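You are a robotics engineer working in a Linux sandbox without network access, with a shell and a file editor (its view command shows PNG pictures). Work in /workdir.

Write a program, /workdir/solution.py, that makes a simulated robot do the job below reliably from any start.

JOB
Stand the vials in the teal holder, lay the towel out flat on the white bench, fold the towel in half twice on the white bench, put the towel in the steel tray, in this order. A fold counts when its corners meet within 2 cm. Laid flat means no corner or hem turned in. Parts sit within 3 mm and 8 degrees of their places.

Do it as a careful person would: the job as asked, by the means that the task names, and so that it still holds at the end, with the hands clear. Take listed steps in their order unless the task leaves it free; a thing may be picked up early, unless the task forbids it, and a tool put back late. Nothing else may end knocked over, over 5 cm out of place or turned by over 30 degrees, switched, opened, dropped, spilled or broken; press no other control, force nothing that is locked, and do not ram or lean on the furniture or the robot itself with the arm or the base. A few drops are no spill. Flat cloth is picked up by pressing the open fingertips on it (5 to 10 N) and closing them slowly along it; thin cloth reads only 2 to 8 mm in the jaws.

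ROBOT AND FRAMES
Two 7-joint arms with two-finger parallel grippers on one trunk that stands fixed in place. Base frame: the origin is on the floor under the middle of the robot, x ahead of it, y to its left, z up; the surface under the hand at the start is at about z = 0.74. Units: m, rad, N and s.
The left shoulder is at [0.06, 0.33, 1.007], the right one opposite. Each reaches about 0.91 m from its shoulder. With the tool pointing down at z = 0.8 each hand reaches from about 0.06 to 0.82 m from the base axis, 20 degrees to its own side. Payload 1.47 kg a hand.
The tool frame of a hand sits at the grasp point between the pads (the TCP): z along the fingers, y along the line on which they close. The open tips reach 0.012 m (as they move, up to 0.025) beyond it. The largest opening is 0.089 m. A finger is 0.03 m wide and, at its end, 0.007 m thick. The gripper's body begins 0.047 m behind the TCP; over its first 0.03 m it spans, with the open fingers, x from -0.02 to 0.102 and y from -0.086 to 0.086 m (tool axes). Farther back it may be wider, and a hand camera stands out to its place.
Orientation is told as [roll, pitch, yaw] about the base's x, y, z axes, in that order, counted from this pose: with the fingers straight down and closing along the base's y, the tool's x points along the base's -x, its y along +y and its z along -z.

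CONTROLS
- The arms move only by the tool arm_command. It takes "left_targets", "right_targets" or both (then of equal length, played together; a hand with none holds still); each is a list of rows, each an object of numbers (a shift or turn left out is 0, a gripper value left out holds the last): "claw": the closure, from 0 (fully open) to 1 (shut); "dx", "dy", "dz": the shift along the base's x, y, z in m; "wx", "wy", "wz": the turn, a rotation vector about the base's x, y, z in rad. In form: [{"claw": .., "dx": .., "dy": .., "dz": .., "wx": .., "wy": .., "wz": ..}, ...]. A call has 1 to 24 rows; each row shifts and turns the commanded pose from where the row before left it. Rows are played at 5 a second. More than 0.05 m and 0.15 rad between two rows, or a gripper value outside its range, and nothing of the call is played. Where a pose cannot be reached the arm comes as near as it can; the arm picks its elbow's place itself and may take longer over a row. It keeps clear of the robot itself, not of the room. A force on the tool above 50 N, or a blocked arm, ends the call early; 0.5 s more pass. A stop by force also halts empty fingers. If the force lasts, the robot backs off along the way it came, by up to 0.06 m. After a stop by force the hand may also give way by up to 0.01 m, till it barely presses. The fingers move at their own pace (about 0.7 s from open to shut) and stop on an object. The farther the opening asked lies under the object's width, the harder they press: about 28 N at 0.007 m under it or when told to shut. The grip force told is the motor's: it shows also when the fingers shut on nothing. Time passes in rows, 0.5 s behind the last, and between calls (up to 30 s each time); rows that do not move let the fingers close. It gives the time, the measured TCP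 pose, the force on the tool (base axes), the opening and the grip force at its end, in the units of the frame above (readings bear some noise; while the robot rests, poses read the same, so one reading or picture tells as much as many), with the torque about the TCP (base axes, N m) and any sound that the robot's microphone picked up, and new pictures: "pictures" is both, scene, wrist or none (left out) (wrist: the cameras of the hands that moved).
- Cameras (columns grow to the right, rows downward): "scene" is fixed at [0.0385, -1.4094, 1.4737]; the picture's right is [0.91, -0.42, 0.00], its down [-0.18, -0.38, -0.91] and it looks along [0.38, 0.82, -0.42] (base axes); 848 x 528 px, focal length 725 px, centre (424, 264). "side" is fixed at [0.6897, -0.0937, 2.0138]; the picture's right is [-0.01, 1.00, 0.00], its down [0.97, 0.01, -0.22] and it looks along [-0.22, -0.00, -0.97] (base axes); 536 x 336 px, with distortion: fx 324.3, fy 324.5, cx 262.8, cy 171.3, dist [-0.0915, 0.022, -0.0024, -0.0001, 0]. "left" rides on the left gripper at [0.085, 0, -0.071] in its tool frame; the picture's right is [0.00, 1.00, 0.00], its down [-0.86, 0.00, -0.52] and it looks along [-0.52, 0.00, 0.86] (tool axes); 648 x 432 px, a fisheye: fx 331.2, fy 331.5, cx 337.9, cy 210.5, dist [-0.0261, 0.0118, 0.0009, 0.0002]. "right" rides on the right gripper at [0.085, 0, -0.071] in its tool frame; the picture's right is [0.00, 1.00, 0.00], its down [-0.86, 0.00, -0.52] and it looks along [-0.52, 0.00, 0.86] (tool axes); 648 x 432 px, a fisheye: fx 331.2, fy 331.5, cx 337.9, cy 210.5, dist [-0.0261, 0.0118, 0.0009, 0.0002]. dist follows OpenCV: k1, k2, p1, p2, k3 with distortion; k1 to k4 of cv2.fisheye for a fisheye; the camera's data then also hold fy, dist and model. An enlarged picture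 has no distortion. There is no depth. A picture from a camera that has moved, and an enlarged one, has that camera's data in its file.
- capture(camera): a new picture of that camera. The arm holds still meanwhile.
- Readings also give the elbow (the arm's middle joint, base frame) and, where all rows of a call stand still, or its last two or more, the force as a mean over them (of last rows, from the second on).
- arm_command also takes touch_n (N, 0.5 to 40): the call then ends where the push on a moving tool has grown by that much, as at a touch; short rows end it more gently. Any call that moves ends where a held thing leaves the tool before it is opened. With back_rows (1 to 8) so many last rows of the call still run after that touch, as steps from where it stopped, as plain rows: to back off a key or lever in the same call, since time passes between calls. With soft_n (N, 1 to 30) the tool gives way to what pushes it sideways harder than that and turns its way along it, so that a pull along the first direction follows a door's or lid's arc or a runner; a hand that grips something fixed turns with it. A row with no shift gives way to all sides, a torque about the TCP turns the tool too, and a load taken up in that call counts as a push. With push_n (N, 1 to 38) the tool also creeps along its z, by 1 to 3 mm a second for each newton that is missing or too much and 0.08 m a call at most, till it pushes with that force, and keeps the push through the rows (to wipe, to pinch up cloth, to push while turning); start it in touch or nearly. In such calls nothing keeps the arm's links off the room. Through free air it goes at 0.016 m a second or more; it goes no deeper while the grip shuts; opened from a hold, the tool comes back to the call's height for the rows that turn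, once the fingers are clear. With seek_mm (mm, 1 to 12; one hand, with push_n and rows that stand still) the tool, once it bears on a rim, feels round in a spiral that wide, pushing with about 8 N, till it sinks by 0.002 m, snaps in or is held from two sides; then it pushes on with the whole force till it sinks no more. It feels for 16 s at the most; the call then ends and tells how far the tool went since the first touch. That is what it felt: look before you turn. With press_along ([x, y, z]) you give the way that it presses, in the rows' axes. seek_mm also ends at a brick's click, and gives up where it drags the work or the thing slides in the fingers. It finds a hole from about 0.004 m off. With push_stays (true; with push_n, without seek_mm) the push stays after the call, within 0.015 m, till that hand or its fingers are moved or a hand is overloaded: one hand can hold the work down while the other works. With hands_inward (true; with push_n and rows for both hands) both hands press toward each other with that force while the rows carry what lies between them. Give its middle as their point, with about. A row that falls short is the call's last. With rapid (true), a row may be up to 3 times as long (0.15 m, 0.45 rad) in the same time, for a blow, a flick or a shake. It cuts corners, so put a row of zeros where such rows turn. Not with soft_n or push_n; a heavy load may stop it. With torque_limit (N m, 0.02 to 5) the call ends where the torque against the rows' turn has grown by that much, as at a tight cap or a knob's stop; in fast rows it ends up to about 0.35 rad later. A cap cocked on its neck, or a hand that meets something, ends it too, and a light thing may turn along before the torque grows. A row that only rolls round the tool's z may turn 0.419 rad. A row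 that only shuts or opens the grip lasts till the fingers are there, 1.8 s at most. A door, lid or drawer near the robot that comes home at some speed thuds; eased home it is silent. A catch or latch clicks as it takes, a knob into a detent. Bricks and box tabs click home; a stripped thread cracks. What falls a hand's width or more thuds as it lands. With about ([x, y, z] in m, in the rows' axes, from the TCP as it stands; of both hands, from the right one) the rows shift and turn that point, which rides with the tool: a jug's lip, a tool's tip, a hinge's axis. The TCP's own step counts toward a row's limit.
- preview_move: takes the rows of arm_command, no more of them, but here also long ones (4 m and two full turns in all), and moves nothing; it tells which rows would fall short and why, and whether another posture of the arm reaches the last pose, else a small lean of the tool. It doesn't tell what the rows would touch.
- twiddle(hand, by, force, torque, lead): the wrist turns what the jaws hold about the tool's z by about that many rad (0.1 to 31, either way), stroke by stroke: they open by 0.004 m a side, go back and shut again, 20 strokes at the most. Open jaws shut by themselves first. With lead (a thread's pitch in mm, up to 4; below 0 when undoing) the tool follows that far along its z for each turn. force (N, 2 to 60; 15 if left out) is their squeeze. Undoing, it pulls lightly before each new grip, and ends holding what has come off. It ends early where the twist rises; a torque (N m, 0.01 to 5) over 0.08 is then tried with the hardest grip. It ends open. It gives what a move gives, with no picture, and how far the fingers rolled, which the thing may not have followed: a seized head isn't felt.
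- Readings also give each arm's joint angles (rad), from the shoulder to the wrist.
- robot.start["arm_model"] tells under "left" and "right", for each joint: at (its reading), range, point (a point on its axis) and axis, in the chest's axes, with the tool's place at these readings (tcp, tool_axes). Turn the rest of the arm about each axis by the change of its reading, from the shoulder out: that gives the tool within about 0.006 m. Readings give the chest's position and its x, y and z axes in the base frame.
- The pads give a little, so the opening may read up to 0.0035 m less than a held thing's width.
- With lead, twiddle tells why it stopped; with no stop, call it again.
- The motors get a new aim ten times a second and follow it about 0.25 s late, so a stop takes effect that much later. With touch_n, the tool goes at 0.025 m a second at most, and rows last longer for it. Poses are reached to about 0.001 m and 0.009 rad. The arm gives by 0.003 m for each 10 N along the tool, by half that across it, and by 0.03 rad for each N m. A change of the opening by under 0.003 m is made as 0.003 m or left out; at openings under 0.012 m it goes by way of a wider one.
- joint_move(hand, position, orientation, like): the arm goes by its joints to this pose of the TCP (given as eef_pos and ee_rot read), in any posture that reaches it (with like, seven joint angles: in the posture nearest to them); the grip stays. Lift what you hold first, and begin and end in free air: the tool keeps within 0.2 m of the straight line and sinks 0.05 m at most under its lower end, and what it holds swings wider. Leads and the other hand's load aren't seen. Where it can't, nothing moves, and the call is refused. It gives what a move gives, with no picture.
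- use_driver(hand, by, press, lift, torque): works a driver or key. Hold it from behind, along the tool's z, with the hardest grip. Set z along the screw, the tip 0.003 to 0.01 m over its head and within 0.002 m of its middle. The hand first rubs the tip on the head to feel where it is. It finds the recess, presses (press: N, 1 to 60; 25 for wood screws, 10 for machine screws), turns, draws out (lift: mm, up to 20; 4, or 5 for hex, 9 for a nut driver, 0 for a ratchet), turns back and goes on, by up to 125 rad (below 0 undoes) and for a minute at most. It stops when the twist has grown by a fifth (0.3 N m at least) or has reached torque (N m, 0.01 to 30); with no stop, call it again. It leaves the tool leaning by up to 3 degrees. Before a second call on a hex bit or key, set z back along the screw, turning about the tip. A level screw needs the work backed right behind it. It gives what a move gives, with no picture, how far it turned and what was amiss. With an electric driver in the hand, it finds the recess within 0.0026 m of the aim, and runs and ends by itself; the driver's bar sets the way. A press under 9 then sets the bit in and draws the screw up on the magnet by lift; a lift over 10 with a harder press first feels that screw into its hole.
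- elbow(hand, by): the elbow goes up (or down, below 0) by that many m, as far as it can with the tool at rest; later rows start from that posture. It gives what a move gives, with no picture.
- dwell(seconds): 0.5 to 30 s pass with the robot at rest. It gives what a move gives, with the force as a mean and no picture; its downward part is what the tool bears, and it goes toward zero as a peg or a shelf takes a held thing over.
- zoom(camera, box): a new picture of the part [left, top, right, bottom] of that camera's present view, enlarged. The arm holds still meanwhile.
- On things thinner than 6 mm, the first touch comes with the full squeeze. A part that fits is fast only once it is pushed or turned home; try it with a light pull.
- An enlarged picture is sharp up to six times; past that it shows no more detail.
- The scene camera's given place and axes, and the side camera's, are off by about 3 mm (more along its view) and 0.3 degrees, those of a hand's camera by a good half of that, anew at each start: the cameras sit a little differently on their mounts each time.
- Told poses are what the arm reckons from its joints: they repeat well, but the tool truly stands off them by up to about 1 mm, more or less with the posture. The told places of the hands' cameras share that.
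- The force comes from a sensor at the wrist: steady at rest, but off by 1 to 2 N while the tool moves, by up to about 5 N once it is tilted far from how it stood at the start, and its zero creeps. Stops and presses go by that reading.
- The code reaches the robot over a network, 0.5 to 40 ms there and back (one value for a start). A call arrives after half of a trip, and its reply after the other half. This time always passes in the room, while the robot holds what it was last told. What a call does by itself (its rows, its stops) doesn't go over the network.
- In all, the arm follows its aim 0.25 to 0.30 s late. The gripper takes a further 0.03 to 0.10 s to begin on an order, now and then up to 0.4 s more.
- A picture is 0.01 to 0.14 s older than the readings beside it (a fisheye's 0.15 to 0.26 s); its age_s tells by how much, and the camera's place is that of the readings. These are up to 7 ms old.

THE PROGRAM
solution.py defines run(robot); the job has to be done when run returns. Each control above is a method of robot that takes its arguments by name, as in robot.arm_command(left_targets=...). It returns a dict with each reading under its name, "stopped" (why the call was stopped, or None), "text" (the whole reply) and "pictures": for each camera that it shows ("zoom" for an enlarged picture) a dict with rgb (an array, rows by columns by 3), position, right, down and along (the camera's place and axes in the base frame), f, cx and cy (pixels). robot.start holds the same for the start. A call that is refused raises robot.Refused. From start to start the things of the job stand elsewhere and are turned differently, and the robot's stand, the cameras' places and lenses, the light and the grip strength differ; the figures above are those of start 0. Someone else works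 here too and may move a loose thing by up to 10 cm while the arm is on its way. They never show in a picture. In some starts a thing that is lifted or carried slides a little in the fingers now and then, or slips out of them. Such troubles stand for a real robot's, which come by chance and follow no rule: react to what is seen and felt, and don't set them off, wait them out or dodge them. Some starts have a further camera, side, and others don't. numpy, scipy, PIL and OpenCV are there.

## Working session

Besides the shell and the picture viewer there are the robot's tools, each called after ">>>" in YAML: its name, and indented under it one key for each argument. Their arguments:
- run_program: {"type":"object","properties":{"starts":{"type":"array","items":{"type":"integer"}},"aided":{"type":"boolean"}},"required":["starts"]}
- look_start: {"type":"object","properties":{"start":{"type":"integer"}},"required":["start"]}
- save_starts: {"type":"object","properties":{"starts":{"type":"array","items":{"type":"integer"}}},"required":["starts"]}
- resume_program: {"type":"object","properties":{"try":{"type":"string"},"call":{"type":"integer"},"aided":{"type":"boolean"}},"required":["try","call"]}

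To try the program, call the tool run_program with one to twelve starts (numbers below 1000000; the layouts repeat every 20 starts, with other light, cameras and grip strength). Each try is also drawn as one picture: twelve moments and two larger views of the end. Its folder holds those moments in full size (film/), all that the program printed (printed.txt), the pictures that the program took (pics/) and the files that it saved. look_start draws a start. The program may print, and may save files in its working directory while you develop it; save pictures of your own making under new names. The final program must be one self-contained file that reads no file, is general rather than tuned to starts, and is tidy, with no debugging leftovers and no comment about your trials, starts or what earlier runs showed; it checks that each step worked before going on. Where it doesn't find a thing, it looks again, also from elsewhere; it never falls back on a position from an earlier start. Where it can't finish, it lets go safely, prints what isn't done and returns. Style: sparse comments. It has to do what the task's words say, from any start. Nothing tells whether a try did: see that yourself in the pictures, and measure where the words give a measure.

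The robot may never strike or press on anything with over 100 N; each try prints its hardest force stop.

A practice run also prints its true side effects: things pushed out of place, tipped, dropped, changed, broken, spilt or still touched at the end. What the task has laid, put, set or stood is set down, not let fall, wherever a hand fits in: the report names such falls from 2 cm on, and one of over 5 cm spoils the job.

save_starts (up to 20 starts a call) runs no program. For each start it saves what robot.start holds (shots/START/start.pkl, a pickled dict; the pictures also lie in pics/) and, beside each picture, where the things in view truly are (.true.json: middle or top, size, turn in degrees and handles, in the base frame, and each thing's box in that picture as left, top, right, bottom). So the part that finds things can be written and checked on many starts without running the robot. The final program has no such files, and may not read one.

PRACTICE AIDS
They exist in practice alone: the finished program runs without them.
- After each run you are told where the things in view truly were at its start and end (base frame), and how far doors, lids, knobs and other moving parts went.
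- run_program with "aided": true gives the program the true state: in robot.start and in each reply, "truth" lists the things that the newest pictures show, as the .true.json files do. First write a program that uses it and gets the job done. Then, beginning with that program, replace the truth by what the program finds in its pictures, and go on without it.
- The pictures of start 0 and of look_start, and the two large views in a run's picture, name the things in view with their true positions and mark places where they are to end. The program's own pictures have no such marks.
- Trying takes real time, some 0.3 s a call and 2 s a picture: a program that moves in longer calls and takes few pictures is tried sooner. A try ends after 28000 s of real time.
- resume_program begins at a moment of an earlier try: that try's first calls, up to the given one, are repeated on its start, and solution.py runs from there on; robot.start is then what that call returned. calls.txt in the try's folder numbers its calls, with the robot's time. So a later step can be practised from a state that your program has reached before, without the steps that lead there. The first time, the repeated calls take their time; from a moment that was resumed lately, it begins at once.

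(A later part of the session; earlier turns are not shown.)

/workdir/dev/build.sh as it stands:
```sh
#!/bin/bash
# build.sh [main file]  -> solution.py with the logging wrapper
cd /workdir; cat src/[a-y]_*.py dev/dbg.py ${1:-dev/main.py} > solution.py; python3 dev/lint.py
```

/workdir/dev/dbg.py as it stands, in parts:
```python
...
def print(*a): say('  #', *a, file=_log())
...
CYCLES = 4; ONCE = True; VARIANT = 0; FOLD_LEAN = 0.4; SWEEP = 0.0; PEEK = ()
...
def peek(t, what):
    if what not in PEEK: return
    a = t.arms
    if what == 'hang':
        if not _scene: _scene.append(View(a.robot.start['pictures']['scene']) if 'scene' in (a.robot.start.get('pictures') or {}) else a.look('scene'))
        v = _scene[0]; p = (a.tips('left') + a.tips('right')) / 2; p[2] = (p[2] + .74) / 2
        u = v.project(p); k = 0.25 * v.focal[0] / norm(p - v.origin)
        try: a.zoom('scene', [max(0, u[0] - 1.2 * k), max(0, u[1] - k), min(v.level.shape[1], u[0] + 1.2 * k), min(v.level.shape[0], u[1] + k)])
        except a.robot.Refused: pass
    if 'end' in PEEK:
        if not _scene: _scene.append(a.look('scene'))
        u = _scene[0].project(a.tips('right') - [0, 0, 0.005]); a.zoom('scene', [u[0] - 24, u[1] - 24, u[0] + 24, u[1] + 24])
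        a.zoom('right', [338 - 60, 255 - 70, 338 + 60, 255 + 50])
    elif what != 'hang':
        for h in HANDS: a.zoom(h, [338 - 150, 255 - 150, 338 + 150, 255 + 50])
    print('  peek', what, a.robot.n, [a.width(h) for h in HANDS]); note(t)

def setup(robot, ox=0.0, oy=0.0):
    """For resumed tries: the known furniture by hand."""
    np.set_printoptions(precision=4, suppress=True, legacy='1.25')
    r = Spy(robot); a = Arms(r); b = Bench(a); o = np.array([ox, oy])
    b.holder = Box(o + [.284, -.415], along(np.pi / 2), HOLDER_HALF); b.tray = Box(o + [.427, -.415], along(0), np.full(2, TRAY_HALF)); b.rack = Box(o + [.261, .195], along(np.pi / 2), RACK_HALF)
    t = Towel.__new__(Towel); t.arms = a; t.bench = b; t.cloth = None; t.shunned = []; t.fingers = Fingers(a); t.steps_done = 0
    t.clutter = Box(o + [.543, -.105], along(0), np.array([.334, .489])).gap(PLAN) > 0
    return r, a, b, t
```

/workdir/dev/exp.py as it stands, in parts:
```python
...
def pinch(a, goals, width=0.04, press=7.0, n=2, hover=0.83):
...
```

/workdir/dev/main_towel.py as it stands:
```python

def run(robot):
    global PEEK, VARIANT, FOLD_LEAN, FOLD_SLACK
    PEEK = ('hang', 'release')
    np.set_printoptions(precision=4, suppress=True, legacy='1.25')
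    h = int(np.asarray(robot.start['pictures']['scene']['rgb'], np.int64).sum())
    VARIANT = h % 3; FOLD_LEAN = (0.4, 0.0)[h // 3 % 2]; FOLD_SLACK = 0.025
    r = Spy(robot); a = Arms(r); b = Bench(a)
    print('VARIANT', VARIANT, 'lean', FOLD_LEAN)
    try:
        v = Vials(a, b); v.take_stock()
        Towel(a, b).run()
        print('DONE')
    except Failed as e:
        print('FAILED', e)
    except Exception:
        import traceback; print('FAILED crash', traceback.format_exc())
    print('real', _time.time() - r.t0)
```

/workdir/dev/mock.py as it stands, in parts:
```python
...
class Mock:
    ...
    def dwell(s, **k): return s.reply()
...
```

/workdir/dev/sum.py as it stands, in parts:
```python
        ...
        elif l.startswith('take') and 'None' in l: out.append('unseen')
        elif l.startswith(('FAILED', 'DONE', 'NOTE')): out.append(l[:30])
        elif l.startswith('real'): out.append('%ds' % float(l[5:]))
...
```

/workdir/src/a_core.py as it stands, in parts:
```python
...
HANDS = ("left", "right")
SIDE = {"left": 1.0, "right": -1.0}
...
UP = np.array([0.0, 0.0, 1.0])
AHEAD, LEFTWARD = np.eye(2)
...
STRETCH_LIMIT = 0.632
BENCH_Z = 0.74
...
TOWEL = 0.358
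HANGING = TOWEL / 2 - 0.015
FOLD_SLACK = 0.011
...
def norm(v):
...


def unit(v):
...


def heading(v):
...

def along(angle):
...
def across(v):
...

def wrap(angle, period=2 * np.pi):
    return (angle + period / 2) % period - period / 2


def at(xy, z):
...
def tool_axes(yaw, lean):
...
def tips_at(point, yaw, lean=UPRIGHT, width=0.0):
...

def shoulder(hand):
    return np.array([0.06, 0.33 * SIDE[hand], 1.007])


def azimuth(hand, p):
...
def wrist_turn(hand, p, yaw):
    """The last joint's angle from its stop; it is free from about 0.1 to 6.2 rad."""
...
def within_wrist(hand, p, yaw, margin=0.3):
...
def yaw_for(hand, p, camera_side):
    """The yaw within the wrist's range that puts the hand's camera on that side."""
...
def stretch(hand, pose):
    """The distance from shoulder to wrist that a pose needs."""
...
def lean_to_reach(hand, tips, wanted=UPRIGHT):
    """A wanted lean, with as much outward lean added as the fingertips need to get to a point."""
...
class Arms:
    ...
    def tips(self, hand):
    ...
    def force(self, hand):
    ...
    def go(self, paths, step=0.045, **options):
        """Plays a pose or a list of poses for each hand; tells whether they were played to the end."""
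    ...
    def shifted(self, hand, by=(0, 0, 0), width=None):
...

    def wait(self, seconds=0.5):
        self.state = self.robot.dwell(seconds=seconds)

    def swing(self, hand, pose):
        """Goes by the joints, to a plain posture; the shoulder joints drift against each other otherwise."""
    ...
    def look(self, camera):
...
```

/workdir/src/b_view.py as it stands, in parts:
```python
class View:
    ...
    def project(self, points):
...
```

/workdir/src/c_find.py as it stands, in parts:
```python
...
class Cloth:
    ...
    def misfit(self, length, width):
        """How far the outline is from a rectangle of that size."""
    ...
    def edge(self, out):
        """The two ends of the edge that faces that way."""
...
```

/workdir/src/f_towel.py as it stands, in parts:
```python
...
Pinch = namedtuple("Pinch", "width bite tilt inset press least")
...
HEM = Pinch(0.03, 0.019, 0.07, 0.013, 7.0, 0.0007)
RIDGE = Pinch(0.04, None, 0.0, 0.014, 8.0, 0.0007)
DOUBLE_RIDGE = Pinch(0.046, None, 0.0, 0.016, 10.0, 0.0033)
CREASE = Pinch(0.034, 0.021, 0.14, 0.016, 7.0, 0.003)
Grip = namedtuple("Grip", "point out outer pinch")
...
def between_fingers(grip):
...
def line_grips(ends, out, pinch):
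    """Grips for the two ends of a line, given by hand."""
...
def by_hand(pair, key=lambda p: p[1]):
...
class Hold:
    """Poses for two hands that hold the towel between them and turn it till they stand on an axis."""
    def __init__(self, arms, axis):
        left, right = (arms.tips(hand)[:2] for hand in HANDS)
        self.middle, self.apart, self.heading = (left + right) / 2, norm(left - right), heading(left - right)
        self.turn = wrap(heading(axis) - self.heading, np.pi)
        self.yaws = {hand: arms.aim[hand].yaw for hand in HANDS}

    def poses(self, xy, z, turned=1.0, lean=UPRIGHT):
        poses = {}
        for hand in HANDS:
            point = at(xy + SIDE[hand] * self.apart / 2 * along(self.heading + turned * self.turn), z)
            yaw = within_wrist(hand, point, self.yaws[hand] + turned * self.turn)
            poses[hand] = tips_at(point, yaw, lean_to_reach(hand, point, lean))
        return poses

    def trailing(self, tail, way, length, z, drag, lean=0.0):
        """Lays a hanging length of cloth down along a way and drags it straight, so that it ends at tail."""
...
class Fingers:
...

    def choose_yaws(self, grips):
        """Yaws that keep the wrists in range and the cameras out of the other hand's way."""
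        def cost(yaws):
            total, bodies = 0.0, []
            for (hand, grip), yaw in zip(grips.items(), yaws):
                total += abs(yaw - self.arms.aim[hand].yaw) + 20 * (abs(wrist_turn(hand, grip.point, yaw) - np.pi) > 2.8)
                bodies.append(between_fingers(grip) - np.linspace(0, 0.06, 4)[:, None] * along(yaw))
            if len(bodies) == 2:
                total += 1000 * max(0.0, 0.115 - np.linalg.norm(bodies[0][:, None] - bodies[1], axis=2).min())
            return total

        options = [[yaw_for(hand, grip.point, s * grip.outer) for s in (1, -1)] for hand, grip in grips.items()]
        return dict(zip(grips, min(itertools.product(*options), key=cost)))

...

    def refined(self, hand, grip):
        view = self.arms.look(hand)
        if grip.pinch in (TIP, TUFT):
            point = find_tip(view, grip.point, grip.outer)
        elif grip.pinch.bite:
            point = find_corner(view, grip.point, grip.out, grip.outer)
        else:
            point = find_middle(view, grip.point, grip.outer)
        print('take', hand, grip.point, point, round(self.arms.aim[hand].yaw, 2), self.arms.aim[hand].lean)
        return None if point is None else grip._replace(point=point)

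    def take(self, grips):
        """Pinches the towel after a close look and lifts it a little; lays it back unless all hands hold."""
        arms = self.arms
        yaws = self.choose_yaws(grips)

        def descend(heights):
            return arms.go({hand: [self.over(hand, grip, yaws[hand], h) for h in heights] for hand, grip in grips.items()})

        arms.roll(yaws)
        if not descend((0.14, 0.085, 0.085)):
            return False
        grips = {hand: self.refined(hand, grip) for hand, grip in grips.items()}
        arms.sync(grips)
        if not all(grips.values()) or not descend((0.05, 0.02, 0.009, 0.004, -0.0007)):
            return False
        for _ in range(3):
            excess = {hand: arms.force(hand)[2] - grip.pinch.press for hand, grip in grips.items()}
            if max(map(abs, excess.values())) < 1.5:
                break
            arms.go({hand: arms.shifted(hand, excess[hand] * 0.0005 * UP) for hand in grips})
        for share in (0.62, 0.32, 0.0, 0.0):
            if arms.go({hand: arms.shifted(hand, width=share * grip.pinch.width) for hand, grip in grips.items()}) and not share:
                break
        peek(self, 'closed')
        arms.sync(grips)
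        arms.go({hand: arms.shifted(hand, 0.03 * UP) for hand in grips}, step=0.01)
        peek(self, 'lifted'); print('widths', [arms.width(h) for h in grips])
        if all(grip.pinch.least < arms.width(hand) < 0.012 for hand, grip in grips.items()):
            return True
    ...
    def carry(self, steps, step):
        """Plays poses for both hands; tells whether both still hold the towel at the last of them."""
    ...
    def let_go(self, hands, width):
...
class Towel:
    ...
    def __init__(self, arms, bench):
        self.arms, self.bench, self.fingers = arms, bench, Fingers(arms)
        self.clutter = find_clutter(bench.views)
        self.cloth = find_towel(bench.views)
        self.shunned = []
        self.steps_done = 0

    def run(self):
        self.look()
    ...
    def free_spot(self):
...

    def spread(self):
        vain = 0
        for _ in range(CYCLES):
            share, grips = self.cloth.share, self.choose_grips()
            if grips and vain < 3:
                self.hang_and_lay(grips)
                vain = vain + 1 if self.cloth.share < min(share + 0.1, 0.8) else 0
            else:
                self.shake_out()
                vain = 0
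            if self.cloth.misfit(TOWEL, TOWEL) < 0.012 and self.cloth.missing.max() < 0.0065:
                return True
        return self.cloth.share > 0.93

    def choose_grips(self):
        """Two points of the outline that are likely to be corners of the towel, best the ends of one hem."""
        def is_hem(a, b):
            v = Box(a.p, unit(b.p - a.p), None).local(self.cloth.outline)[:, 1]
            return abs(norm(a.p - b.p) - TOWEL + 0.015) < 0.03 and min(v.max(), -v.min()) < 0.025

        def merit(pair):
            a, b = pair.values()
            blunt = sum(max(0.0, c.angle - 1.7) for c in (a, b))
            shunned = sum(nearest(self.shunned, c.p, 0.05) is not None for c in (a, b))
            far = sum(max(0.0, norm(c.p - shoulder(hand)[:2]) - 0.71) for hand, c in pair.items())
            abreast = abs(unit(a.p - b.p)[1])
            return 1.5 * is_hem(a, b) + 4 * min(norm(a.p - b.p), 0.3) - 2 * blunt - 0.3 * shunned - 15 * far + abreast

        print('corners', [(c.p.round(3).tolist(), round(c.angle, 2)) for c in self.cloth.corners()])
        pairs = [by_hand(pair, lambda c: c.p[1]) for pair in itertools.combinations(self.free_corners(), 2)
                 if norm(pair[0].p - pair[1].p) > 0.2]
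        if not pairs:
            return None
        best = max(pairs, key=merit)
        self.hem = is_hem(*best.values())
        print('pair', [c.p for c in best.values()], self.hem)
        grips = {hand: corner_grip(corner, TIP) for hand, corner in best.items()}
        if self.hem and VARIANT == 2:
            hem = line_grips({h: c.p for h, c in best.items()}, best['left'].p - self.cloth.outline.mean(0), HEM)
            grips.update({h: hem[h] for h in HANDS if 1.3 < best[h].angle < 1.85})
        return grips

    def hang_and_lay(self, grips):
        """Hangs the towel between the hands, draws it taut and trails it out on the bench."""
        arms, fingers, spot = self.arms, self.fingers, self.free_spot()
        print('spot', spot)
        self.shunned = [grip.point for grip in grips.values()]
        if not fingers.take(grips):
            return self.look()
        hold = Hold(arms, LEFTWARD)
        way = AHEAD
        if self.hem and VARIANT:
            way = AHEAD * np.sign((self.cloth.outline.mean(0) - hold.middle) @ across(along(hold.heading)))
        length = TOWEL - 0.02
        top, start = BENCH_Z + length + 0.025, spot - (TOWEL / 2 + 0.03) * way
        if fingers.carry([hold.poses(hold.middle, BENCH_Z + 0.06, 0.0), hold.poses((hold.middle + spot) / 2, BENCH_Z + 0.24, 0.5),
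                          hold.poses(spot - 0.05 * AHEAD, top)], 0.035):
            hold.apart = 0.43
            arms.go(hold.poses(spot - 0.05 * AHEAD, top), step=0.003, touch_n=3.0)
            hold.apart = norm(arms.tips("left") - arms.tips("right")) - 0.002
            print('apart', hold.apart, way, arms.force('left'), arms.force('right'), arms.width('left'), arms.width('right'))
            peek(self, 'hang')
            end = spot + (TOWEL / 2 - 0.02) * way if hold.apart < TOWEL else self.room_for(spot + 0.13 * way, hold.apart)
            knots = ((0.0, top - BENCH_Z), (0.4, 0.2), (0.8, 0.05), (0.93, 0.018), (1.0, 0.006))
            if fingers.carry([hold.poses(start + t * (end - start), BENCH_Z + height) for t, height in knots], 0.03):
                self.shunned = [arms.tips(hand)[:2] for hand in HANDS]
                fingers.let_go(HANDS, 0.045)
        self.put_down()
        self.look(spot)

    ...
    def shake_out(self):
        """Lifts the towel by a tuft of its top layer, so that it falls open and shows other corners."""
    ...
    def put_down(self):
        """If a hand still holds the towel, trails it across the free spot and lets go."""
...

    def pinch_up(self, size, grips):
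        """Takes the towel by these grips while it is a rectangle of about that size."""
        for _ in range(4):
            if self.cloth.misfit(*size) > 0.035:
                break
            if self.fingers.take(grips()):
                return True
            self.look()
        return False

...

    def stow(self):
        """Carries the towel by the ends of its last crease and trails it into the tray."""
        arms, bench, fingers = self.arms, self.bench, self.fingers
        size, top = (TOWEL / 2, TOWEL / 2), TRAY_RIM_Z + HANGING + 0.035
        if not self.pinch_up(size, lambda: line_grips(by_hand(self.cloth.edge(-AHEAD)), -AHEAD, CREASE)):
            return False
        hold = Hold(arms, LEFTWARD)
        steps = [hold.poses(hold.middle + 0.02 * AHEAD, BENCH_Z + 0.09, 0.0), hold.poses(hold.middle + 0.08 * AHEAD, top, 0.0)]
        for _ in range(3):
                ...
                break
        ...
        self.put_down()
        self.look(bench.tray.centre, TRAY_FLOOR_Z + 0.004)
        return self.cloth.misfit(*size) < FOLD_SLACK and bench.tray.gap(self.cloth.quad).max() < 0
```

View /workdir/view/s.png

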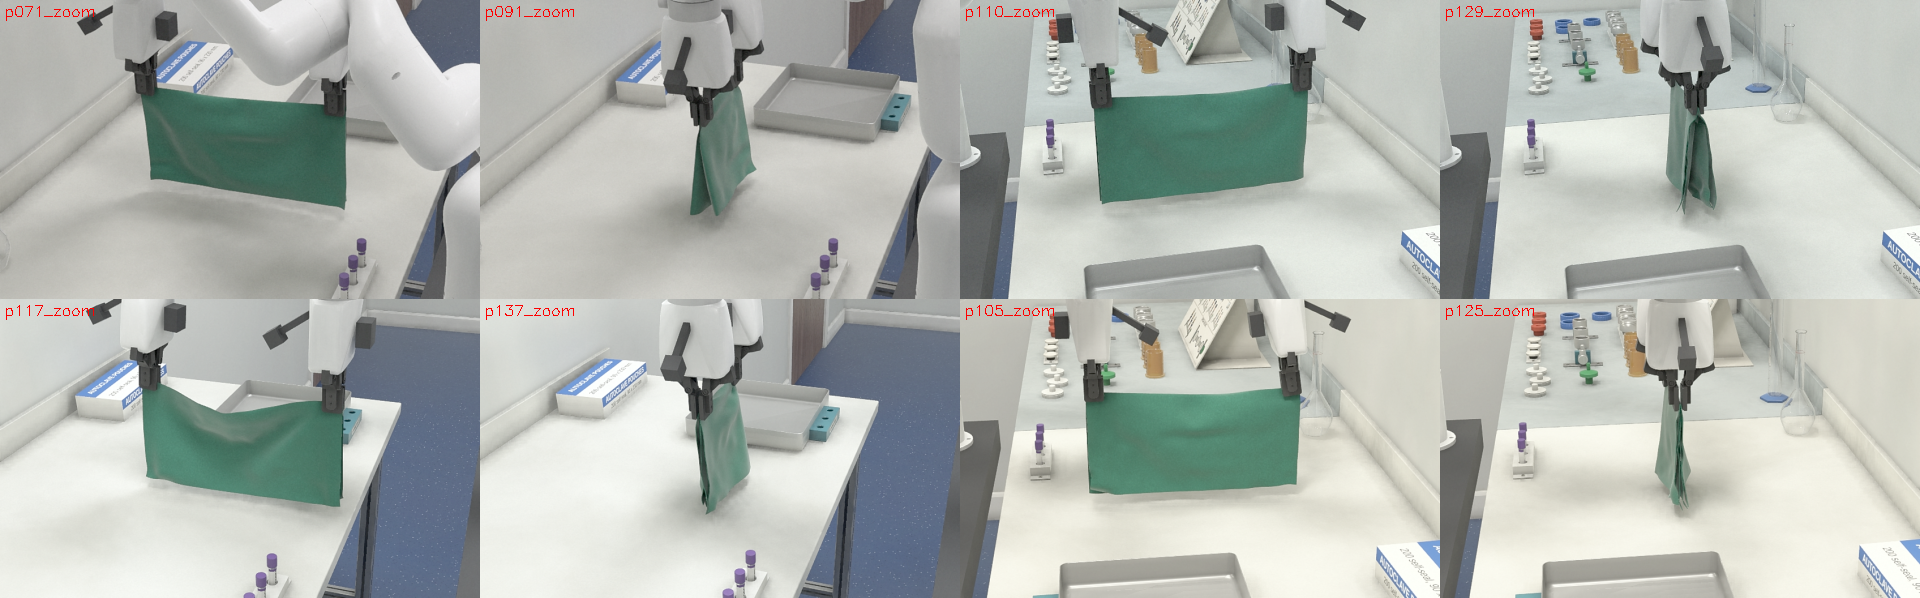

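```bash
cd /workdir; python3 - <<'E'
import re
p='src/a_core.py'; s=open(p).read()
s=s.replace('''def shoulder(hand):''','''def tips_over(xy, height, yaw, lean, width):
    """A pose in which the lowest edge of the fingertips is that high over the bench."""
    drop = abs(tool_axes(yaw, lean)[2, :2]) @ [0.01, width / 2 + 0.004]
    return tips_at(at(xy, BENCH_Z + height + drop), yaw, lean, width)


def shoulder(hand):''')
s=s.replace('''def wrap(angle,''','''def turned(v, angle):
    return np.cos(angle) * v + np.sin(angle) * across(v)


def wrap(angle,''')
s=s.replace('''    def wait(self, seconds=0.5):
        self.state = self.robot.dwell(seconds=seconds)

''','')
open(p,'w').write(s)
p='src/f_towel.py'; s=open(p).read()
s=s.replace("CREASE = Pinch(0.034, 0.021, 0.14, 0.016, 7.0, 0.003)","CREASE = Pinch(0.034, 0.021, 0.14, 0.016, 7.0, 0.0018)")
s=s.replace("wrap(heading(axis) - self.heading, np.pi)","wrap(heading(axis) - self.heading)")
s=s.replace("def poses(self, xy, z, turned=1.0,","def poses(self, xy, z, share=1.0,").replace("turned * self.turn","share * self.turn")
a=s.index("    def choose_yaws"); b=s.index("    def refined")
s=s[:a]+'''    def choose_yaws(self, grips, axis):
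        """Yaws that keep the cameras out of the other hand's way and the wrists in range, also once on the axis."""
        points = np.array([grip.point for grip in grips.values()])
        turn = wrap(heading(axis) - heading(points[0] - points[1])) if len(points) == 2 else 0.0

        def cost(yaws):
            total, bodies = 0.0, []
            for (hand, grip), yaw in zip(grips.items(), yaws):
                later = points.mean(0) + turned(grip.point - points.mean(0), turn)
                total += abs(yaw - self.arms.aim[hand].yaw) + 20 * (abs(wrist_turn(hand, grip.point, yaw) - np.pi) > 2.8)
                total += 10 * (abs(wrist_turn(hand, later, yaw + turn) - np.pi) > 2.6)
                bodies.append(between_fingers(grip) - np.linspace(0, 0.06, 4)[:, None] * along(yaw))
            if len(bodies) == 2:
                total += 1000 * max(0.0, 0.115 - np.linalg.norm(bodies[0][:, None] - bodies[1], axis=2).min())
            return total

        options = [[yaw_for(hand, grip.point, s * grip.outer) for s in (1, -1)] for hand, grip in grips.items()]
        return dict(zip(grips, min(itertools.product(*options), key=cost)))

    @staticmethod
    def over(hand, grip, yaw, height):
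        point = between_fingers(grip)
        outward = grip.outer * np.sign(grip.outer @ along(azimuth(hand, point)))
        for angle in np.arange(0.0, 0.4, 0.02):
            lean = angle * outward - grip.pinch.tilt * grip.out
            if stretch(hand, tips_at(at(point, BENCH_Z), yaw, lean)) < STRETCH_LIMIT:
                break
        return tips_over(point, height, yaw, lean, grip.pinch.width)

'''+s[b:]
s=s.replace("def take(self, grips):","def take(self, grips, axis=LEFTWARD):").replace("self.choose_yaws(grips)","self.choose_yaws(grips, axis)")
a=s.index("        for _ in range(3):\n            excess"); b=s.index("        for share in (0.62")
s=s[:a]+"        self.press({hand: grip.pinch.press for hand, grip in grips.items()})\n"+s[b:]
s=s.replace('''    def take(self''','''    def press(self, forces):
        arms = self.arms
        for _ in range(4):
            excess = {hand: arms.force(hand)[2] - force for hand, force in forces.items()}
            if max(map(abs, excess.values())) < 1.5:
                break
            arms.go({hand: arms.shifted(hand, excess[hand] * 0.0005 * UP) for hand in forces})

    def stroke(self, ends, pull):
        """Draws the towel taut between two opposite corners with the fingertips, then brushes these outward."""
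        arms, axis = self.arms, unit(ends["left"] - ends["right"])

        def path(hand):
            start, end = ends[hand] - SIDE[hand] * 0.07 * axis, at(ends[hand], BENCH_Z)
            yaw = within_wrist(hand, end, arms.aim[hand].yaw)
            return [tips_over(start, h, yaw, lean_to_reach(hand, end), 0.0) for h in (0.1, 0.03, 0.01, 0.005, 0.0025)]

        def outward(*steps):
            arms.go({hand: [arms.shifted(hand, at(SIDE[hand] * shift * axis, z)) for shift, z in steps] for hand in HANDS}, 0.008)

        if arms.go({hand: path(hand) for hand in HANDS}):
            self.press(dict.fromkeys(HANDS, 4.0))
            outward((pull, 0.0))
            peek(self, 'pulled')
            outward((0.0, 0.003), (0.075, 0.003), (0.08, 0.015))

    def take(self''')
a=s.index("    def spread"); b=s.index("    def choose_grips")
s=s[:a]+'''    def lies_flat(self):
        return self.cloth.misfit(TOWEL, TOWEL) < 0.009 and self.cloth.missing.max() < 0.007

    def spread(self):
        vain = 0
        for _ in range(CYCLES):
            share, grips = self.cloth.share, self.choose_grips()
            if grips and vain < 3:
                self.hang_and_lay(grips)
                vain = vain + 1 if self.cloth.share < min(share + 0.1, 0.8) else 0
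            else:
                self.shake_out()
                vain = 0
            if self.smooth():
                return True
        return self.cloth.share > 0.93

    def smooth(self):
        """Strokes an open towel along one diagonal after the other till it lies flat."""
        for i, side in enumerate((1, -1, 1, -1)):
            if self.cloth.misfit(TOWEL, TOWEL) > 0.06 or self.lies_flat() and i > 1:
                break
            quad = self.cloth.quad
            ends = by_hand(quad[np.argmax(quad @ [side, 1]) % 2::2])
            print('NOTE stroke')
            self.fingers.stroke(ends, 0.006 + max(0.0, TOWEL * np.sqrt(2) - norm(ends["left"] - ends["right"])) / 2)
            self.look()
        return self.lies_flat()

'''+s[b:]
s=s.replace('''        if self.hem and VARIANT == 2:
            hem = line_grips({h: c.p for h, c in best.items()}, best['left'].p - self.cloth.outline.mean(0), HEM)''','''        if self.hem and VARIANT != 1:
            hem = line_grips({h: c.p for h, c in best.items()}, best['left'].p - self.cloth.outline.mean(0), HEM if VARIANT == 2 else HEM._replace(width=.042, bite=.031))''')
s=s.replace("if self.hem and VARIANT:","if self.hem:")
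s=s.replace('''                fingers.let_go(HANDS, 0.045)
        self.put_down()''','''                self.held_hem = way
                fingers.let_go(HANDS, 0.045)
        self.put_down()''')
s=s.replace('''        self.steps_done = 0

    def run''','''        self.held_hem = AHEAD
        self.steps_done = 0

    def run''')
a=s.index("    def pinch_up"); b=s.index("    def stow")
s=s[:a]+'''    def pinch_up(self, size, grips, axis=LEFTWARD):
        """Takes the towel by these grips while it is a rectangle of about that size."""
        for _ in range(4):
            if self.cloth.misfit(*size) > 0.035:
                break
            if self.fingers.take(grips(), axis):
                return True
            self.look()
        return False

    def fold(self, size, pinch, axis, way):
        """Lifts the towel by its middle line, so that the halves hang together, turns that line to an axis and lays it down."""
        def grips():
            return line_grips({hand: np.mean(self.cloth.edge(SIDE[hand] * LEFTWARD), 0) for hand in HANDS}, AHEAD, pinch)

        if not self.pinch_up(size, grips, axis):
            return False
        hold, spot, top = Hold(self.arms, axis), self.free_spot(), BENCH_Z + HANGING + 0.03
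        if self.fingers.carry([hold.poses(hold.middle + t * (spot - hold.middle), top, t) for t in np.linspace(0, 1, 7)], 0.02):
            peek(self, 'hang')
            if self.fingers.carry(hold.trailing(spot - TOWEL / 4 * way, way, HANGING, BENCH_Z, 0.025, FOLD_LEAN), 0.015):
                self.fingers.let_go(HANDS, 0.018)
        self.put_down()
        self.look(spot)
        peek(self, 'lying')
        return self.cloth.misfit(size[0] / 2, size[1]) < FOLD_SLACK

    def fold_once(self):
        """A hem that was held keeps a curl and would tuck under if it led, so it is made to trail."""
        side = 1.0 if self.free_spot()[1] > -0.02 else -1.0
        return self.fold((TOWEL, TOWEL), RIDGE, side * AHEAD, side * across(self.held_hem))

    def fold_again(self):
        return self.fold((TOWEL, TOWEL / 2), DOUBLE_RIDGE, LEFTWARD, -AHEAD)

'''+s[b:]
s=s.replace('''TRAY_FLOOR_Z + 0.004)
''','''TRAY_FLOOR_Z + 0.004)
        peek(self, 'lying')
''')
open(p,'w').write(s)
p='dev/dbg.py'; s=open(p).read()
s=s.replace("if what == 'hang':","if what in ('hang', 'lying'):").replace("elif what != 'hang':","elif what not in ('hang', 'lying'):")
s=s.replace("u = v.project(p); k = 0.25 * v.focal[0]","R = max(0.15, 0.6 * norm(a.tips('left') - a.tips('right')), p[2] - .7)\n        if what == 'lying': p = at(t.cloth.box.centre, .75); R = t.cloth.box.half.max() * 1.25\n        u = v.project(p); k = R * v.focal[0]")
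s=s.replace("t.steps_done = 0","t.steps_done = 0; t.held_hem = -AHEAD")
open(p,'w').write(s)
p='dev/main_towel.py'; s=open(p).read()
s=s.replace("VARIANT = h % 3; FOLD_LEAN = (0.4, 0.0)[h // 3 % 2]","VARIANT = h % 3 + 1; FOLD_LEAN = (0.4, 0.6)[h // 3 % 2]").replace("PEEK = ('hang', 'release')","PEEK = ('hang', 'lying')")
open(p,'w').write(s)
E
sed -i "s/out.append(l\[:30\])/out.append(l[:30].replace('NOTE ',''))/" dev/sum.py
dev/build.sh dev/main_towel.py; cat dev/mock.py | head -70; timeout 300 python3 dev/mock.py 2>&1 | tail -20
```

```text
UNKNOWN attr LOOKOUTS
# kinematic mock with a painted towel, for catching crashes
import sys, pickle, os; sys.path.insert(0, '/workdir'); os.chdir('/tmp')
from solution import *
import solution as S
class Mock:
    class Refused(Exception): pass
    def __init__(s, n, drop=None):
        s.start = pickle.load(open('/workdir/shots/%d/start.pkl' % n, 'rb')); s.s = {k: v for k, v in s.start.items() if k not in ('pictures', 'truth')}
        s.o = np.array({0: (0, 0), 1: (0, .1), 4: (.1, 0), 11: (.15, .05), 19: (.05, .15)}[n]); s.n = 0; s.drop = drop
        s.shape = np.array([[.423, .067], [.6, .195], [.496, .336], [.42, .19]]) + s.o; s.stage = 0; s.high = False; s.maxlean = 0
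    def reply(s): return dict(s.s, stopped=None, text='', pictures={})
    def dwell(s, **k): return s.reply()
    def joint_move(s, hand, position, orientation, like):
        s.s[hand + '_eef_pos'] = position; s.s[hand + '_ee_rot'] = orientation; s.s[hand + '_joint angles'] = list(like); return s.reply()
    def arm_command(s, **k):
        s.n += 1
        for h in HANDS:
            rows = k.get(h + '_targets', []); assert len(rows) <= 24
            for r in rows:
                d = np.array([r['dx'], r['dy'], r['dz']]); w = np.array([r['wx'], r['wy'], r['wz']])
                assert norm(d) <= .05 and (norm(w) <= .15 or norm(d) < 1e-9), (d, w)
                p0 = np.array(s.s[h + '_eef_pos']); p = p0 + d; s.s[h + '_eef_pos'] = p.tolist()
                s.s[h + '_ee_rot'] = (Rotation.from_rotvec(w) * Rotation.from_euler('xyz', s.s[h + '_ee_rot'])).as_euler('xyz').tolist()
                j = list(s.s[h + '_joint angles']); j[6] += SIDE[h] * (w[2] - azimuth(h, p) + azimuth(h, p0)); s.s[h + '_joint angles'] = j
                if 'claw' in r:
                    was = s.s[h + '_grip_width']; s.s[h + '_grip_width'] = max(0.004, (1 - r['claw']) * .089)
                    if was < .005 and r['claw'] < 1 and s.high and p[2] < .8: s.next(); s.high = False
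                if s.s[h + '_grip_width'] == .004 and p[2] > .85: s.high = True
                s.s[h + '_force'] = [0, 0, 8.0 * (p[2] < .769)]
        if s.drop and s.n >= s.drop and s.high: s.s['left_grip_width'] = 0.0; s.drop = None; s.stage = -1
        return s.reply()
    def next(s):
        s.stage += 1; c = np.array([max(.5, .4 + s.o[0]), s.o[1] - .08]); R = lambda c, a, b: Box(c, along(0.02), np.array([a, b])).corners()
        s.shape = [c + np.array([[-.15, -.15], [.04, -.04], [.15, .15], [-.04, .04]]), c + np.array([[.13, -.24], [.13, .24], [-.14, 0]]), R(c, .179, .179), R(c, .179, .09), R(c, .09, .09), R(s.o + [.427, -.415], .09, .09)][min(s.stage, 5)]
    def capture(s, camera):
        p = dict(s.start['pictures'][camera])
        if camera in HANDS:
            R = Rotation.from_euler('xyz', s.s[camera + '_ee_rot']).as_matrix() @ FINGERS_DOWN
            p.update(position=s.s[camera + '_eef_pos'] + R @ [.085, 0, -.071], right=R @ [0, 1, 0], down=R @ unit([-.86, 0, -.52]), along=R @ unit([-.52, 0, .86]))
            v = View(p); im = np.full((432, 648, 3), 200, np.uint8)
            for poly, z, col in ((s.shape, .742, (50, 125, 100)), (Box(s.o + [.284, -.415], along(np.pi / 2), HOLDER_HALF).corners(), .763, (70, 150, 165)), (Box(s.o + [.284, -.415], along(np.pi / 2), HOLDER_HALF).corners(), .745, (70, 150, 165))):
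                q = np.concatenate([np.linspace(a, b, 30) for a, b in zip(poly, np.roll(poly, -1, 0))])
                cv2.fillPoly(im, [np.int32(np.clip(v.project(np.c_[q, np.full(len(q), z)]), -2000, 2000) * 16)], col, shift=4)
            p['rgb'] = im
        return dict(pictures={camera: p})
    def zoom(s, **k): return dict(pictures={'zoom': s.start['pictures']['scene']})
def towel(n, drop=None, variant=1):
    m = Mock(n, drop); S.VARIANT = variant; S.ONCE = False
    r, a, b, t = setup(m, *m.o); t.cloth = None
    try: t.run(); say(n, drop, 'done', m.n)
    except Failed as e: say(n, drop, 'failed', e)
if __name__ == '__main__':
    for n, d, v in ((0, None, 0), (11, None, 1), (4, None, 2), (19, 10, 1), (1, 60, 1)): towel(n, d, v)
0 None done 96
11 None done 96
4 None done 95
19 10 done 122
1 60 done 173
```

>>> run_program:
  starts: [160,161,162,164,165,166,167,171,175,179,184,188]
  aided: true

```text
start 160: the program ran to its end; ended at 354 s after 221 calls; force stops 0; side effects: none; picture: runs/027_start160/film.png
truly, at the start (base frame, m): spore vial middle [0.261, 0.24, 0.774], turned -90.0 degrees; spore vial middle [0.261, 0.195, 0.774], turned -90.0 degrees; spore vial middle [0.261, 0.15, 0.774], turned -90.0 degrees; towel middle [0.473, 0.19, 0.761], its own corners [[0.473, 0.168, 0.741], [0.423, 0.067, 0.75], [0.546, 0.221, 0.741], [0.496, 0.336, 0.741]], 24% lying open; white bench top [0.543, -0.105, 0.74], turned -90.0 degrees; tray top [0.427, -0.415, 0.744], turned -90.0 degrees; steel tray middle [0.409, -0.415, 0.76], turned -90.0 degrees; measuring flask middle [0.809, 0.295, 0.845], turned -80.0 degrees
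truly, at the end (base frame, m): spore vial middle [0.261, 0.24, 0.774], turned -90.0 degrees; spore vial middle [0.261, 0.195, 0.774], turned -90.0 degrees; spore vial middle [0.261, 0.15, 0.774], turned -90.0 degrees; towel middle [0.418, -0.423, 0.748], its own corners [[0.505, -0.509, 0.746], [0.489, -0.507, 0.748], [0.505, -0.511, 0.758], [0.51, -0.504, 0.753]], 26% lying open; white bench top [0.543, -0.105, 0.74], turned -90.0 degrees; tray top [0.427, -0.415, 0.744], turned -90.0 degrees; steel tray middle [0.409, -0.415, 0.76], turned -90.0 degrees

start 161: the program ran to its end; ended at 216 s after 135 calls; force stops 0; side effects: none; picture: runs/027_start161/film.png
truly, at the start (base frame, m): spore vial middle [0.261, 0.34, 0.774], turned -90.0 degrees; spore vial middle [0.261, 0.295, 0.774], turned -90.0 degrees; spore vial middle [0.261, 0.25, 0.774], turned -90.0 degrees; towel middle [0.473, 0.29, 0.761], its own corners [[0.473, 0.268, 0.741], [0.423, 0.167, 0.75], [0.546, 0.321, 0.741], [0.496, 0.436, 0.741]], 24% lying open; white bench top [0.543, -0.005, 0.74], turned -90.0 degrees; tray top [0.427, -0.315, 0.744], turned -90.0 degrees; steel tray middle [0.409, -0.315, 0.76], turned -90.0 degrees
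truly, at the end (base frame, m): spore vial middle [0.261, 0.34, 0.774], turned -90.0 degrees; spore vial middle [0.261, 0.295, 0.774], turned -90.0 degrees; spore vial middle [0.261, 0.25, 0.774], turned -90.0 degrees; towel middle [0.503, 0.042, 0.744], its own corners [[0.655, 0.129, 0.752], [0.351, 0.126, 0.744], [0.341, 0.125, 0.743], [0.661, 0.127, 0.744]], 45% lying open; white bench top [0.543, -0.005, 0.74], turned -90.0 degrees; tray top [0.427, -0.315, 0.744], turned -90.0 degrees; steel tray middle [0.409, -0.315, 0.76], turned -90.0 degrees

start 162: the program ran to its end; ended at 354 s after 218 calls; force stops 0; side effects: none; picture: runs/027_start162/film.png
truly, at the start (base frame, m): spore vial middle [0.261, 0.34, 0.774], turned -90.0 degrees; spore vial middle [0.261, 0.295, 0.774], turned -90.0 degrees; spore vial middle [0.261, 0.25, 0.774], turned -90.0 degrees; towel middle [0.473, 0.29, 0.761], its own corners [[0.473, 0.268, 0.741], [0.423, 0.167, 0.75], [0.546, 0.321, 0.741], [0.496, 0.436, 0.741]], 24% lying open; white bench top [0.543, -0.005, 0.74], turned -90.0 degrees; tray top [0.427, -0.315, 0.744], turned -90.0 degrees; steel tray middle [0.409, -0.315, 0.76], turned -90.0 degrees
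truly, at the end (base frame, m): spore vial middle [0.261, 0.34, 0.774], turned -90.0 degrees; spore vial middle [0.261, 0.295, 0.774], turned -90.0 degrees; spore vial middle [0.261, 0.25, 0.774], turned -90.0 degrees; towel middle [0.413, -0.345, 0.758], its own corners [[0.451, -0.235, 0.745], [0.432, -0.304, 0.746], [0.441, -0.391, 0.753], [0.499, -0.246, 0.745]], 25% lying open; white bench top [0.543, -0.005, 0.74], turned -90.0 degrees; tray top [0.427, -0.315, 0.744], turned -90.0 degrees; steel tray middle [0.409, -0.315, 0.76], turned -90.0 degrees

start 164: the program ran to its end; ended at 305 s after 185 calls; force stops 0; side effects: none; picture: runs/027_start164/film.png
truly, at the start (base frame, m): spore vial middle [0.361, 0.24, 0.774], turned -90.0 degrees; spore vial middle [0.361, 0.195, 0.774], turned -90.0 degrees; spore vial middle [0.361, 0.15, 0.774], turned -90.0 degrees; towel middle [0.573, 0.19, 0.761], its own corners [[0.573, 0.168, 0.741], [0.523, 0.067, 0.75], [0.646, 0.221, 0.741], [0.596, 0.336, 0.741]], 24% lying open; white bench top [0.643, -0.105, 0.74], turned -90.0 degrees; tray top [0.527, -0.415, 0.744], turned -90.0 degrees; steel tray middle [0.509, -0.415, 0.76], turned -90.0 degrees
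truly, at the end (base frame, m): spore vial middle [0.361, 0.24, 0.774], turned -90.0 degrees; spore vial middle [0.361, 0.195, 0.774], turned -90.0 degrees; spore vial middle [0.361, 0.15, 0.774], turned -90.0 degrees; towel middle [0.519, -0.42, 0.748], its own corners [[0.606, -0.505, 0.751], [0.613, -0.501, 0.748], [0.607, -0.5, 0.746], [0.598, -0.501, 0.745]], 26% lying open; white bench top [0.643, -0.105, 0.74], turned -90.0 degrees; tray top [0.527, -0.415, 0.744], turned -90.0 degrees; steel tray middle [0.509, -0.415, 0.76], turned -90.0 degrees

start 165: the program ran to its end; ended at 160 s after 92 calls; force stops 0; side effects: none; picture: runs/027_start165/film.png
truly, at the start (base frame, m): spore vial middle [0.261, 0.24, 0.774], turned -90.0 degrees; spore vial middle [0.261, 0.195, 0.774], turned -90.0 degrees; spore vial middle [0.261, 0.15, 0.774], turned -90.0 degrees; towel middle [0.473, 0.19, 0.761], its own corners [[0.473, 0.168, 0.741], [0.423, 0.067, 0.75], [0.546, 0.221, 0.741], [0.496, 0.336, 0.741]], 24% lying open; white bench top [0.543, -0.105, 0.74], turned -90.0 degrees; tray top [0.427, -0.415, 0.744], turned -90.0 degrees; steel tray middle [0.409, -0.415, 0.76], turned -90.0 degrees
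truly, at the end (base frame, m): spore vial middle [0.261, 0.24, 0.774], turned -90.0 degrees; spore vial middle [0.261, 0.195, 0.774], turned -90.0 degrees; spore vial middle [0.261, 0.15, 0.774], turned -90.0 degrees; towel middle [0.632, 0.002, 0.755], its own corners [[0.47, 0.093, 0.75], [0.591, -0.068, 0.741], [0.65, 0.121, 0.755], [0.658, -0.078, 0.742]], 26% lying open; white bench top [0.543, -0.105, 0.74], turned -90.0 degrees; tray top [0.427, -0.415, 0.744], turned -90.0 degrees

start 166: the program ran to its end; ended at 133 s after 84 calls; force stops 0; side effects: none; picture: runs/027_start166/film.png
truly, at the start (base frame, m): spore vial middle [0.311, 0.24, 0.774], turned -90.0 degrees; spore vial middle [0.311, 0.195, 0.774], turned -90.0 degrees; spore vial middle [0.311, 0.15, 0.774], turned -90.0 degrees; towel middle [0.523, 0.19, 0.761], its own corners [[0.523, 0.168, 0.741], [0.473, 0.067, 0.75], [0.596, 0.221, 0.741], [0.546, 0.336, 0.741]], 24% lying open; white bench top [0.593, -0.105, 0.74], turned -90.0 degrees; tray top [0.477, -0.415, 0.744], turned -90.0 degrees; steel tray middle [0.459, -0.415, 0.76], turned -90.0 degrees
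truly, at the end (base frame, m): spore vial middle [0.311, 0.24, 0.774], turned -90.0 degrees; spore vial middle [0.311, 0.195, 0.774], turned -90.0 degrees; spore vial middle [0.311, 0.15, 0.774], turned -90.0 degrees; towel middle [0.623, 0.004, 0.745], its own corners [[0.422, -0.007, 0.743], [0.687, -0.236, 0.753], [0.518, 0.024, 0.741], [0.669, 0.245, 0.741]], 63% lying open; white bench top [0.593, -0.105, 0.74], turned -90.0 degrees; tray top [0.477, -0.415, 0.744], turned -90.0 degrees; measuring flask middle [0.859, 0.295, 0.845], turned -80.0 degrees

start 167: the program ran to its end; ended at 252 s after 141 calls; force stops 0; side effects: none; picture: runs/027_start167/film.png
truly, at the start (base frame, m): spore vial middle [0.261, 0.34, 0.774], turned -90.0 degrees; spore vial middle [0.261, 0.295, 0.774], turned -90.0 degrees; spore vial middle [0.261, 0.25, 0.774], turned -90.0 degrees; towel middle [0.473, 0.29, 0.761], its own corners [[0.473, 0.268, 0.741], [0.423, 0.167, 0.75], [0.546, 0.321, 0.741], [0.496, 0.436, 0.741]], 24% lying open; white bench top [0.543, -0.005, 0.74], turned -90.0 degrees; tray top [0.427, -0.315, 0.744], turned -90.0 degrees; measuring flask middle [0.809, 0.395, 0.845], turned -80.0 degrees; steel tray middle [0.409, -0.315, 0.76], turned -90.0 degrees
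truly, at the end (base frame, m): spore vial middle [0.261, 0.34, 0.774], turned -90.0 degrees; spore vial middle [0.261, 0.295, 0.774], turned -90.0 degrees; spore vial middle [0.261, 0.25, 0.774], turned -90.0 degrees; towel middle [0.533, 0.038, 0.754], its own corners [[0.446, -0.019, 0.759], [0.442, -0.055, 0.749], [0.539, -0.033, 0.741], [0.665, 0.185, 0.741]], 33% lying open; white bench top [0.543, -0.005, 0.74], turned -90.0 degrees; tray top [0.427, -0.317, 0.744], turned -89.0 degrees

start 171: the program ran to its end; ended at 124 s after 87 calls; force stops 0; side effects: none; picture: runs/027_start171/film.png
truly, at the start (base frame, m): spore vial middle [0.411, 0.29, 0.774], turned -90.0 degrees; spore vial middle [0.411, 0.245, 0.774], turned -90.0 degrees; spore vial middle [0.411, 0.2, 0.774], turned -90.0 degrees; towel middle [0.623, 0.24, 0.761], its own corners [[0.623, 0.218, 0.741], [0.573, 0.117, 0.75], [0.696, 0.271, 0.741], [0.646, 0.386, 0.741]], 24% lying open; white bench top [0.693, -0.055, 0.74], turned -90.0 degrees; tray top [0.577, -0.365, 0.744], turned -90.0 degrees
truly, at the end (base frame, m): spore vial middle [0.411, 0.29, 0.774], turned -90.0 degrees; spore vial middle [0.411, 0.245, 0.774], turned -90.0 degrees; spore vial middle [0.411, 0.2, 0.774], turned -90.0 degrees; towel middle [0.61, 0.052, 0.745], its own corners [[0.416, 0.056, 0.742], [0.669, -0.193, 0.742], [0.49, 0.067, 0.741], [0.68, 0.289, 0.741]], 59% lying open; white bench top [0.693, -0.055, 0.74], turned -90.0 degrees; tray top [0.577, -0.365, 0.744], turned -90.0 degrees

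start 175: the program ran to its end; ended at 255 s after 168 calls; force stops 1, the hardest at 62 N; side effects: none; picture: runs/027_start175/film.png
truly, at the start (base frame, m): spore vial middle [0.411, 0.29, 0.774], turned -90.0 degrees; spore vial middle [0.411, 0.245, 0.774], turned -90.0 degrees; spore vial middle [0.411, 0.2, 0.774], turned -90.0 degrees; towel middle [0.623, 0.24, 0.761], its own corners [[0.623, 0.218, 0.741], [0.573, 0.117, 0.75], [0.696, 0.271, 0.741], [0.646, 0.386, 0.741]], 24% lying open; white bench top [0.693, -0.055, 0.74], turned -90.0 degrees; tray top [0.577, -0.365, 0.744], turned -90.0 degrees; steel tray middle [0.559, -0.365, 0.76], turned -90.0 degrees
truly, at the end (base frame, m): spore vial middle [0.411, 0.29, 0.774], turned -90.0 degrees; spore vial middle [0.411, 0.245, 0.774], turned -90.0 degrees; spore vial middle [0.411, 0.2, 0.774], turned -90.0 degrees; towel middle [0.544, -0.041, 0.742], its own corners [[0.365, -0.124, 0.753], [0.721, -0.126, 0.748], [0.723, -0.126, 0.741], [0.366, -0.124, 0.745]], 51% lying open; white bench top [0.693, -0.055, 0.74], turned -90.0 degrees; tray top [0.577, -0.365, 0.744], turned -90.0 degrees; steel tray middle [0.559, -0.365, 0.76], turned -90.0 degrees

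start 179: the program ran to its end; ended at 238 s after 137 calls; force stops 2, the hardest at 62 N; side effects: none; picture: runs/027_start179/film.png
truly, at the start (base frame, m): spore vial middle [0.311, 0.39, 0.774], turned -90.0 degrees; spore vial middle [0.311, 0.345, 0.774], turned -90.0 degrees; spore vial middle [0.311, 0.3, 0.774], turned -90.0 degrees; towel middle [0.523, 0.34, 0.761], its own corners [[0.523, 0.318, 0.741], [0.473, 0.217, 0.75], [0.596, 0.371, 0.741], [0.546, 0.486, 0.741]], 24% lying open; white bench top [0.593, 0.045, 0.74], turned -90.0 degrees; tray top [0.477, -0.265, 0.744], turned -90.0 degrees; steel tray middle [0.459, -0.265, 0.76], turned -90.0 degrees; measuring flask middle [0.859, 0.445, 0.845], turned -80.0 degrees; funnel lid middle [0.324, 0.775, 0.752], turned -90.0 degrees
truly, at the end (base frame, m): spore vial middle [0.311, 0.39, 0.774], turned -90.0 degrees; spore vial middle [0.311, 0.345, 0.774], turned -90.0 degrees; spore vial middle [0.306, 0.302, 0.774], turned -80.0 degrees; towel middle [0.53, 0.069, 0.75], its own corners [[0.408, -0.044, 0.753], [0.553, 0.005, 0.741], [0.709, 0.232, 0.742], [0.436, 0.051, 0.761]], 29% lying open; white bench top [0.593, 0.045, 0.74], turned -90.0 degrees; tray top [0.477, -0.265, 0.744], turned -90.0 degrees

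start 184: the program ran to its end; ended at 140 s after 87 calls; force stops 0; side effects: none; picture: runs/027_start184/film.png
truly, at the start (base frame, m): spore vial middle [0.361, 0.24, 0.774], turned -90.0 degrees; spore vial middle [0.361, 0.195, 0.774], turned -90.0 degrees; spore vial middle [0.361, 0.15, 0.774], turned -90.0 degrees; towel middle [0.573, 0.19, 0.761], its own corners [[0.573, 0.168, 0.741], [0.523, 0.067, 0.75], [0.646, 0.221, 0.741], [0.596, 0.336, 0.741]], 24% lying open; white bench top [0.643, -0.105, 0.74], turned -90.0 degrees; tray top [0.527, -0.415, 0.744], turned -90.0 degrees; steel tray middle [0.509, -0.415, 0.76], turned -90.0 degrees
truly, at the end (base frame, m): spore vial middle [0.361, 0.24, 0.774], turned -90.0 degrees; spore vial middle [0.361, 0.195, 0.774], turned -90.0 degrees; spore vial middle [0.361, 0.15, 0.774], turned -90.0 degrees; towel middle [0.563, 0.025, 0.745], its own corners [[0.367, 0.035, 0.741], [0.61, -0.207, 0.753], [0.443, 0.029, 0.741], [0.635, 0.265, 0.741]], 60% lying open; white bench top [0.643, -0.105, 0.74], turned -90.0 degrees; tray top [0.527, -0.415, 0.744], turned -90.0 degrees

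start 188: the program ran to its end; ended at 281 s after 175 calls; force stops 1, the hardest at 54 N; side effects: none; picture: runs/027_start188/film.png
truly, at the start (base frame, m): spore vial middle [0.261, 0.24, 0.774], turned -90.0 degrees; spore vial middle [0.261, 0.195, 0.774], turned -90.0 degrees; spore vial middle [0.261, 0.15, 0.774], turned -90.0 degrees; towel middle [0.473, 0.19, 0.761], its own corners [[0.473, 0.168, 0.741], [0.423, 0.067, 0.75], [0.546, 0.221, 0.741], [0.496, 0.336, 0.741]], 24% lying open; white bench top [0.543, -0.105, 0.74], turned -90.0 degrees; tray top [0.427, -0.415, 0.744], turned -90.0 degrees
truly, at the end (base frame, m): spore vial middle [0.261, 0.24, 0.774], turned -90.0 degrees; spore vial middle [0.256, 0.197, 0.774], turned -80.0 degrees; spore vial middle [0.261, 0.15, 0.774], turned -90.0 degrees; towel middle [0.501, -0.005, 0.745], its own corners [[0.355, -0.094, 0.741], [0.354, -0.086, 0.741], [0.647, -0.086, 0.743], [0.656, -0.081, 0.745]], 43% lying open; white bench top [0.543, -0.105, 0.74], turned -90.0 degrees; tray top [0.427, -0.415, 0.744], turned -90.0 degrees
```

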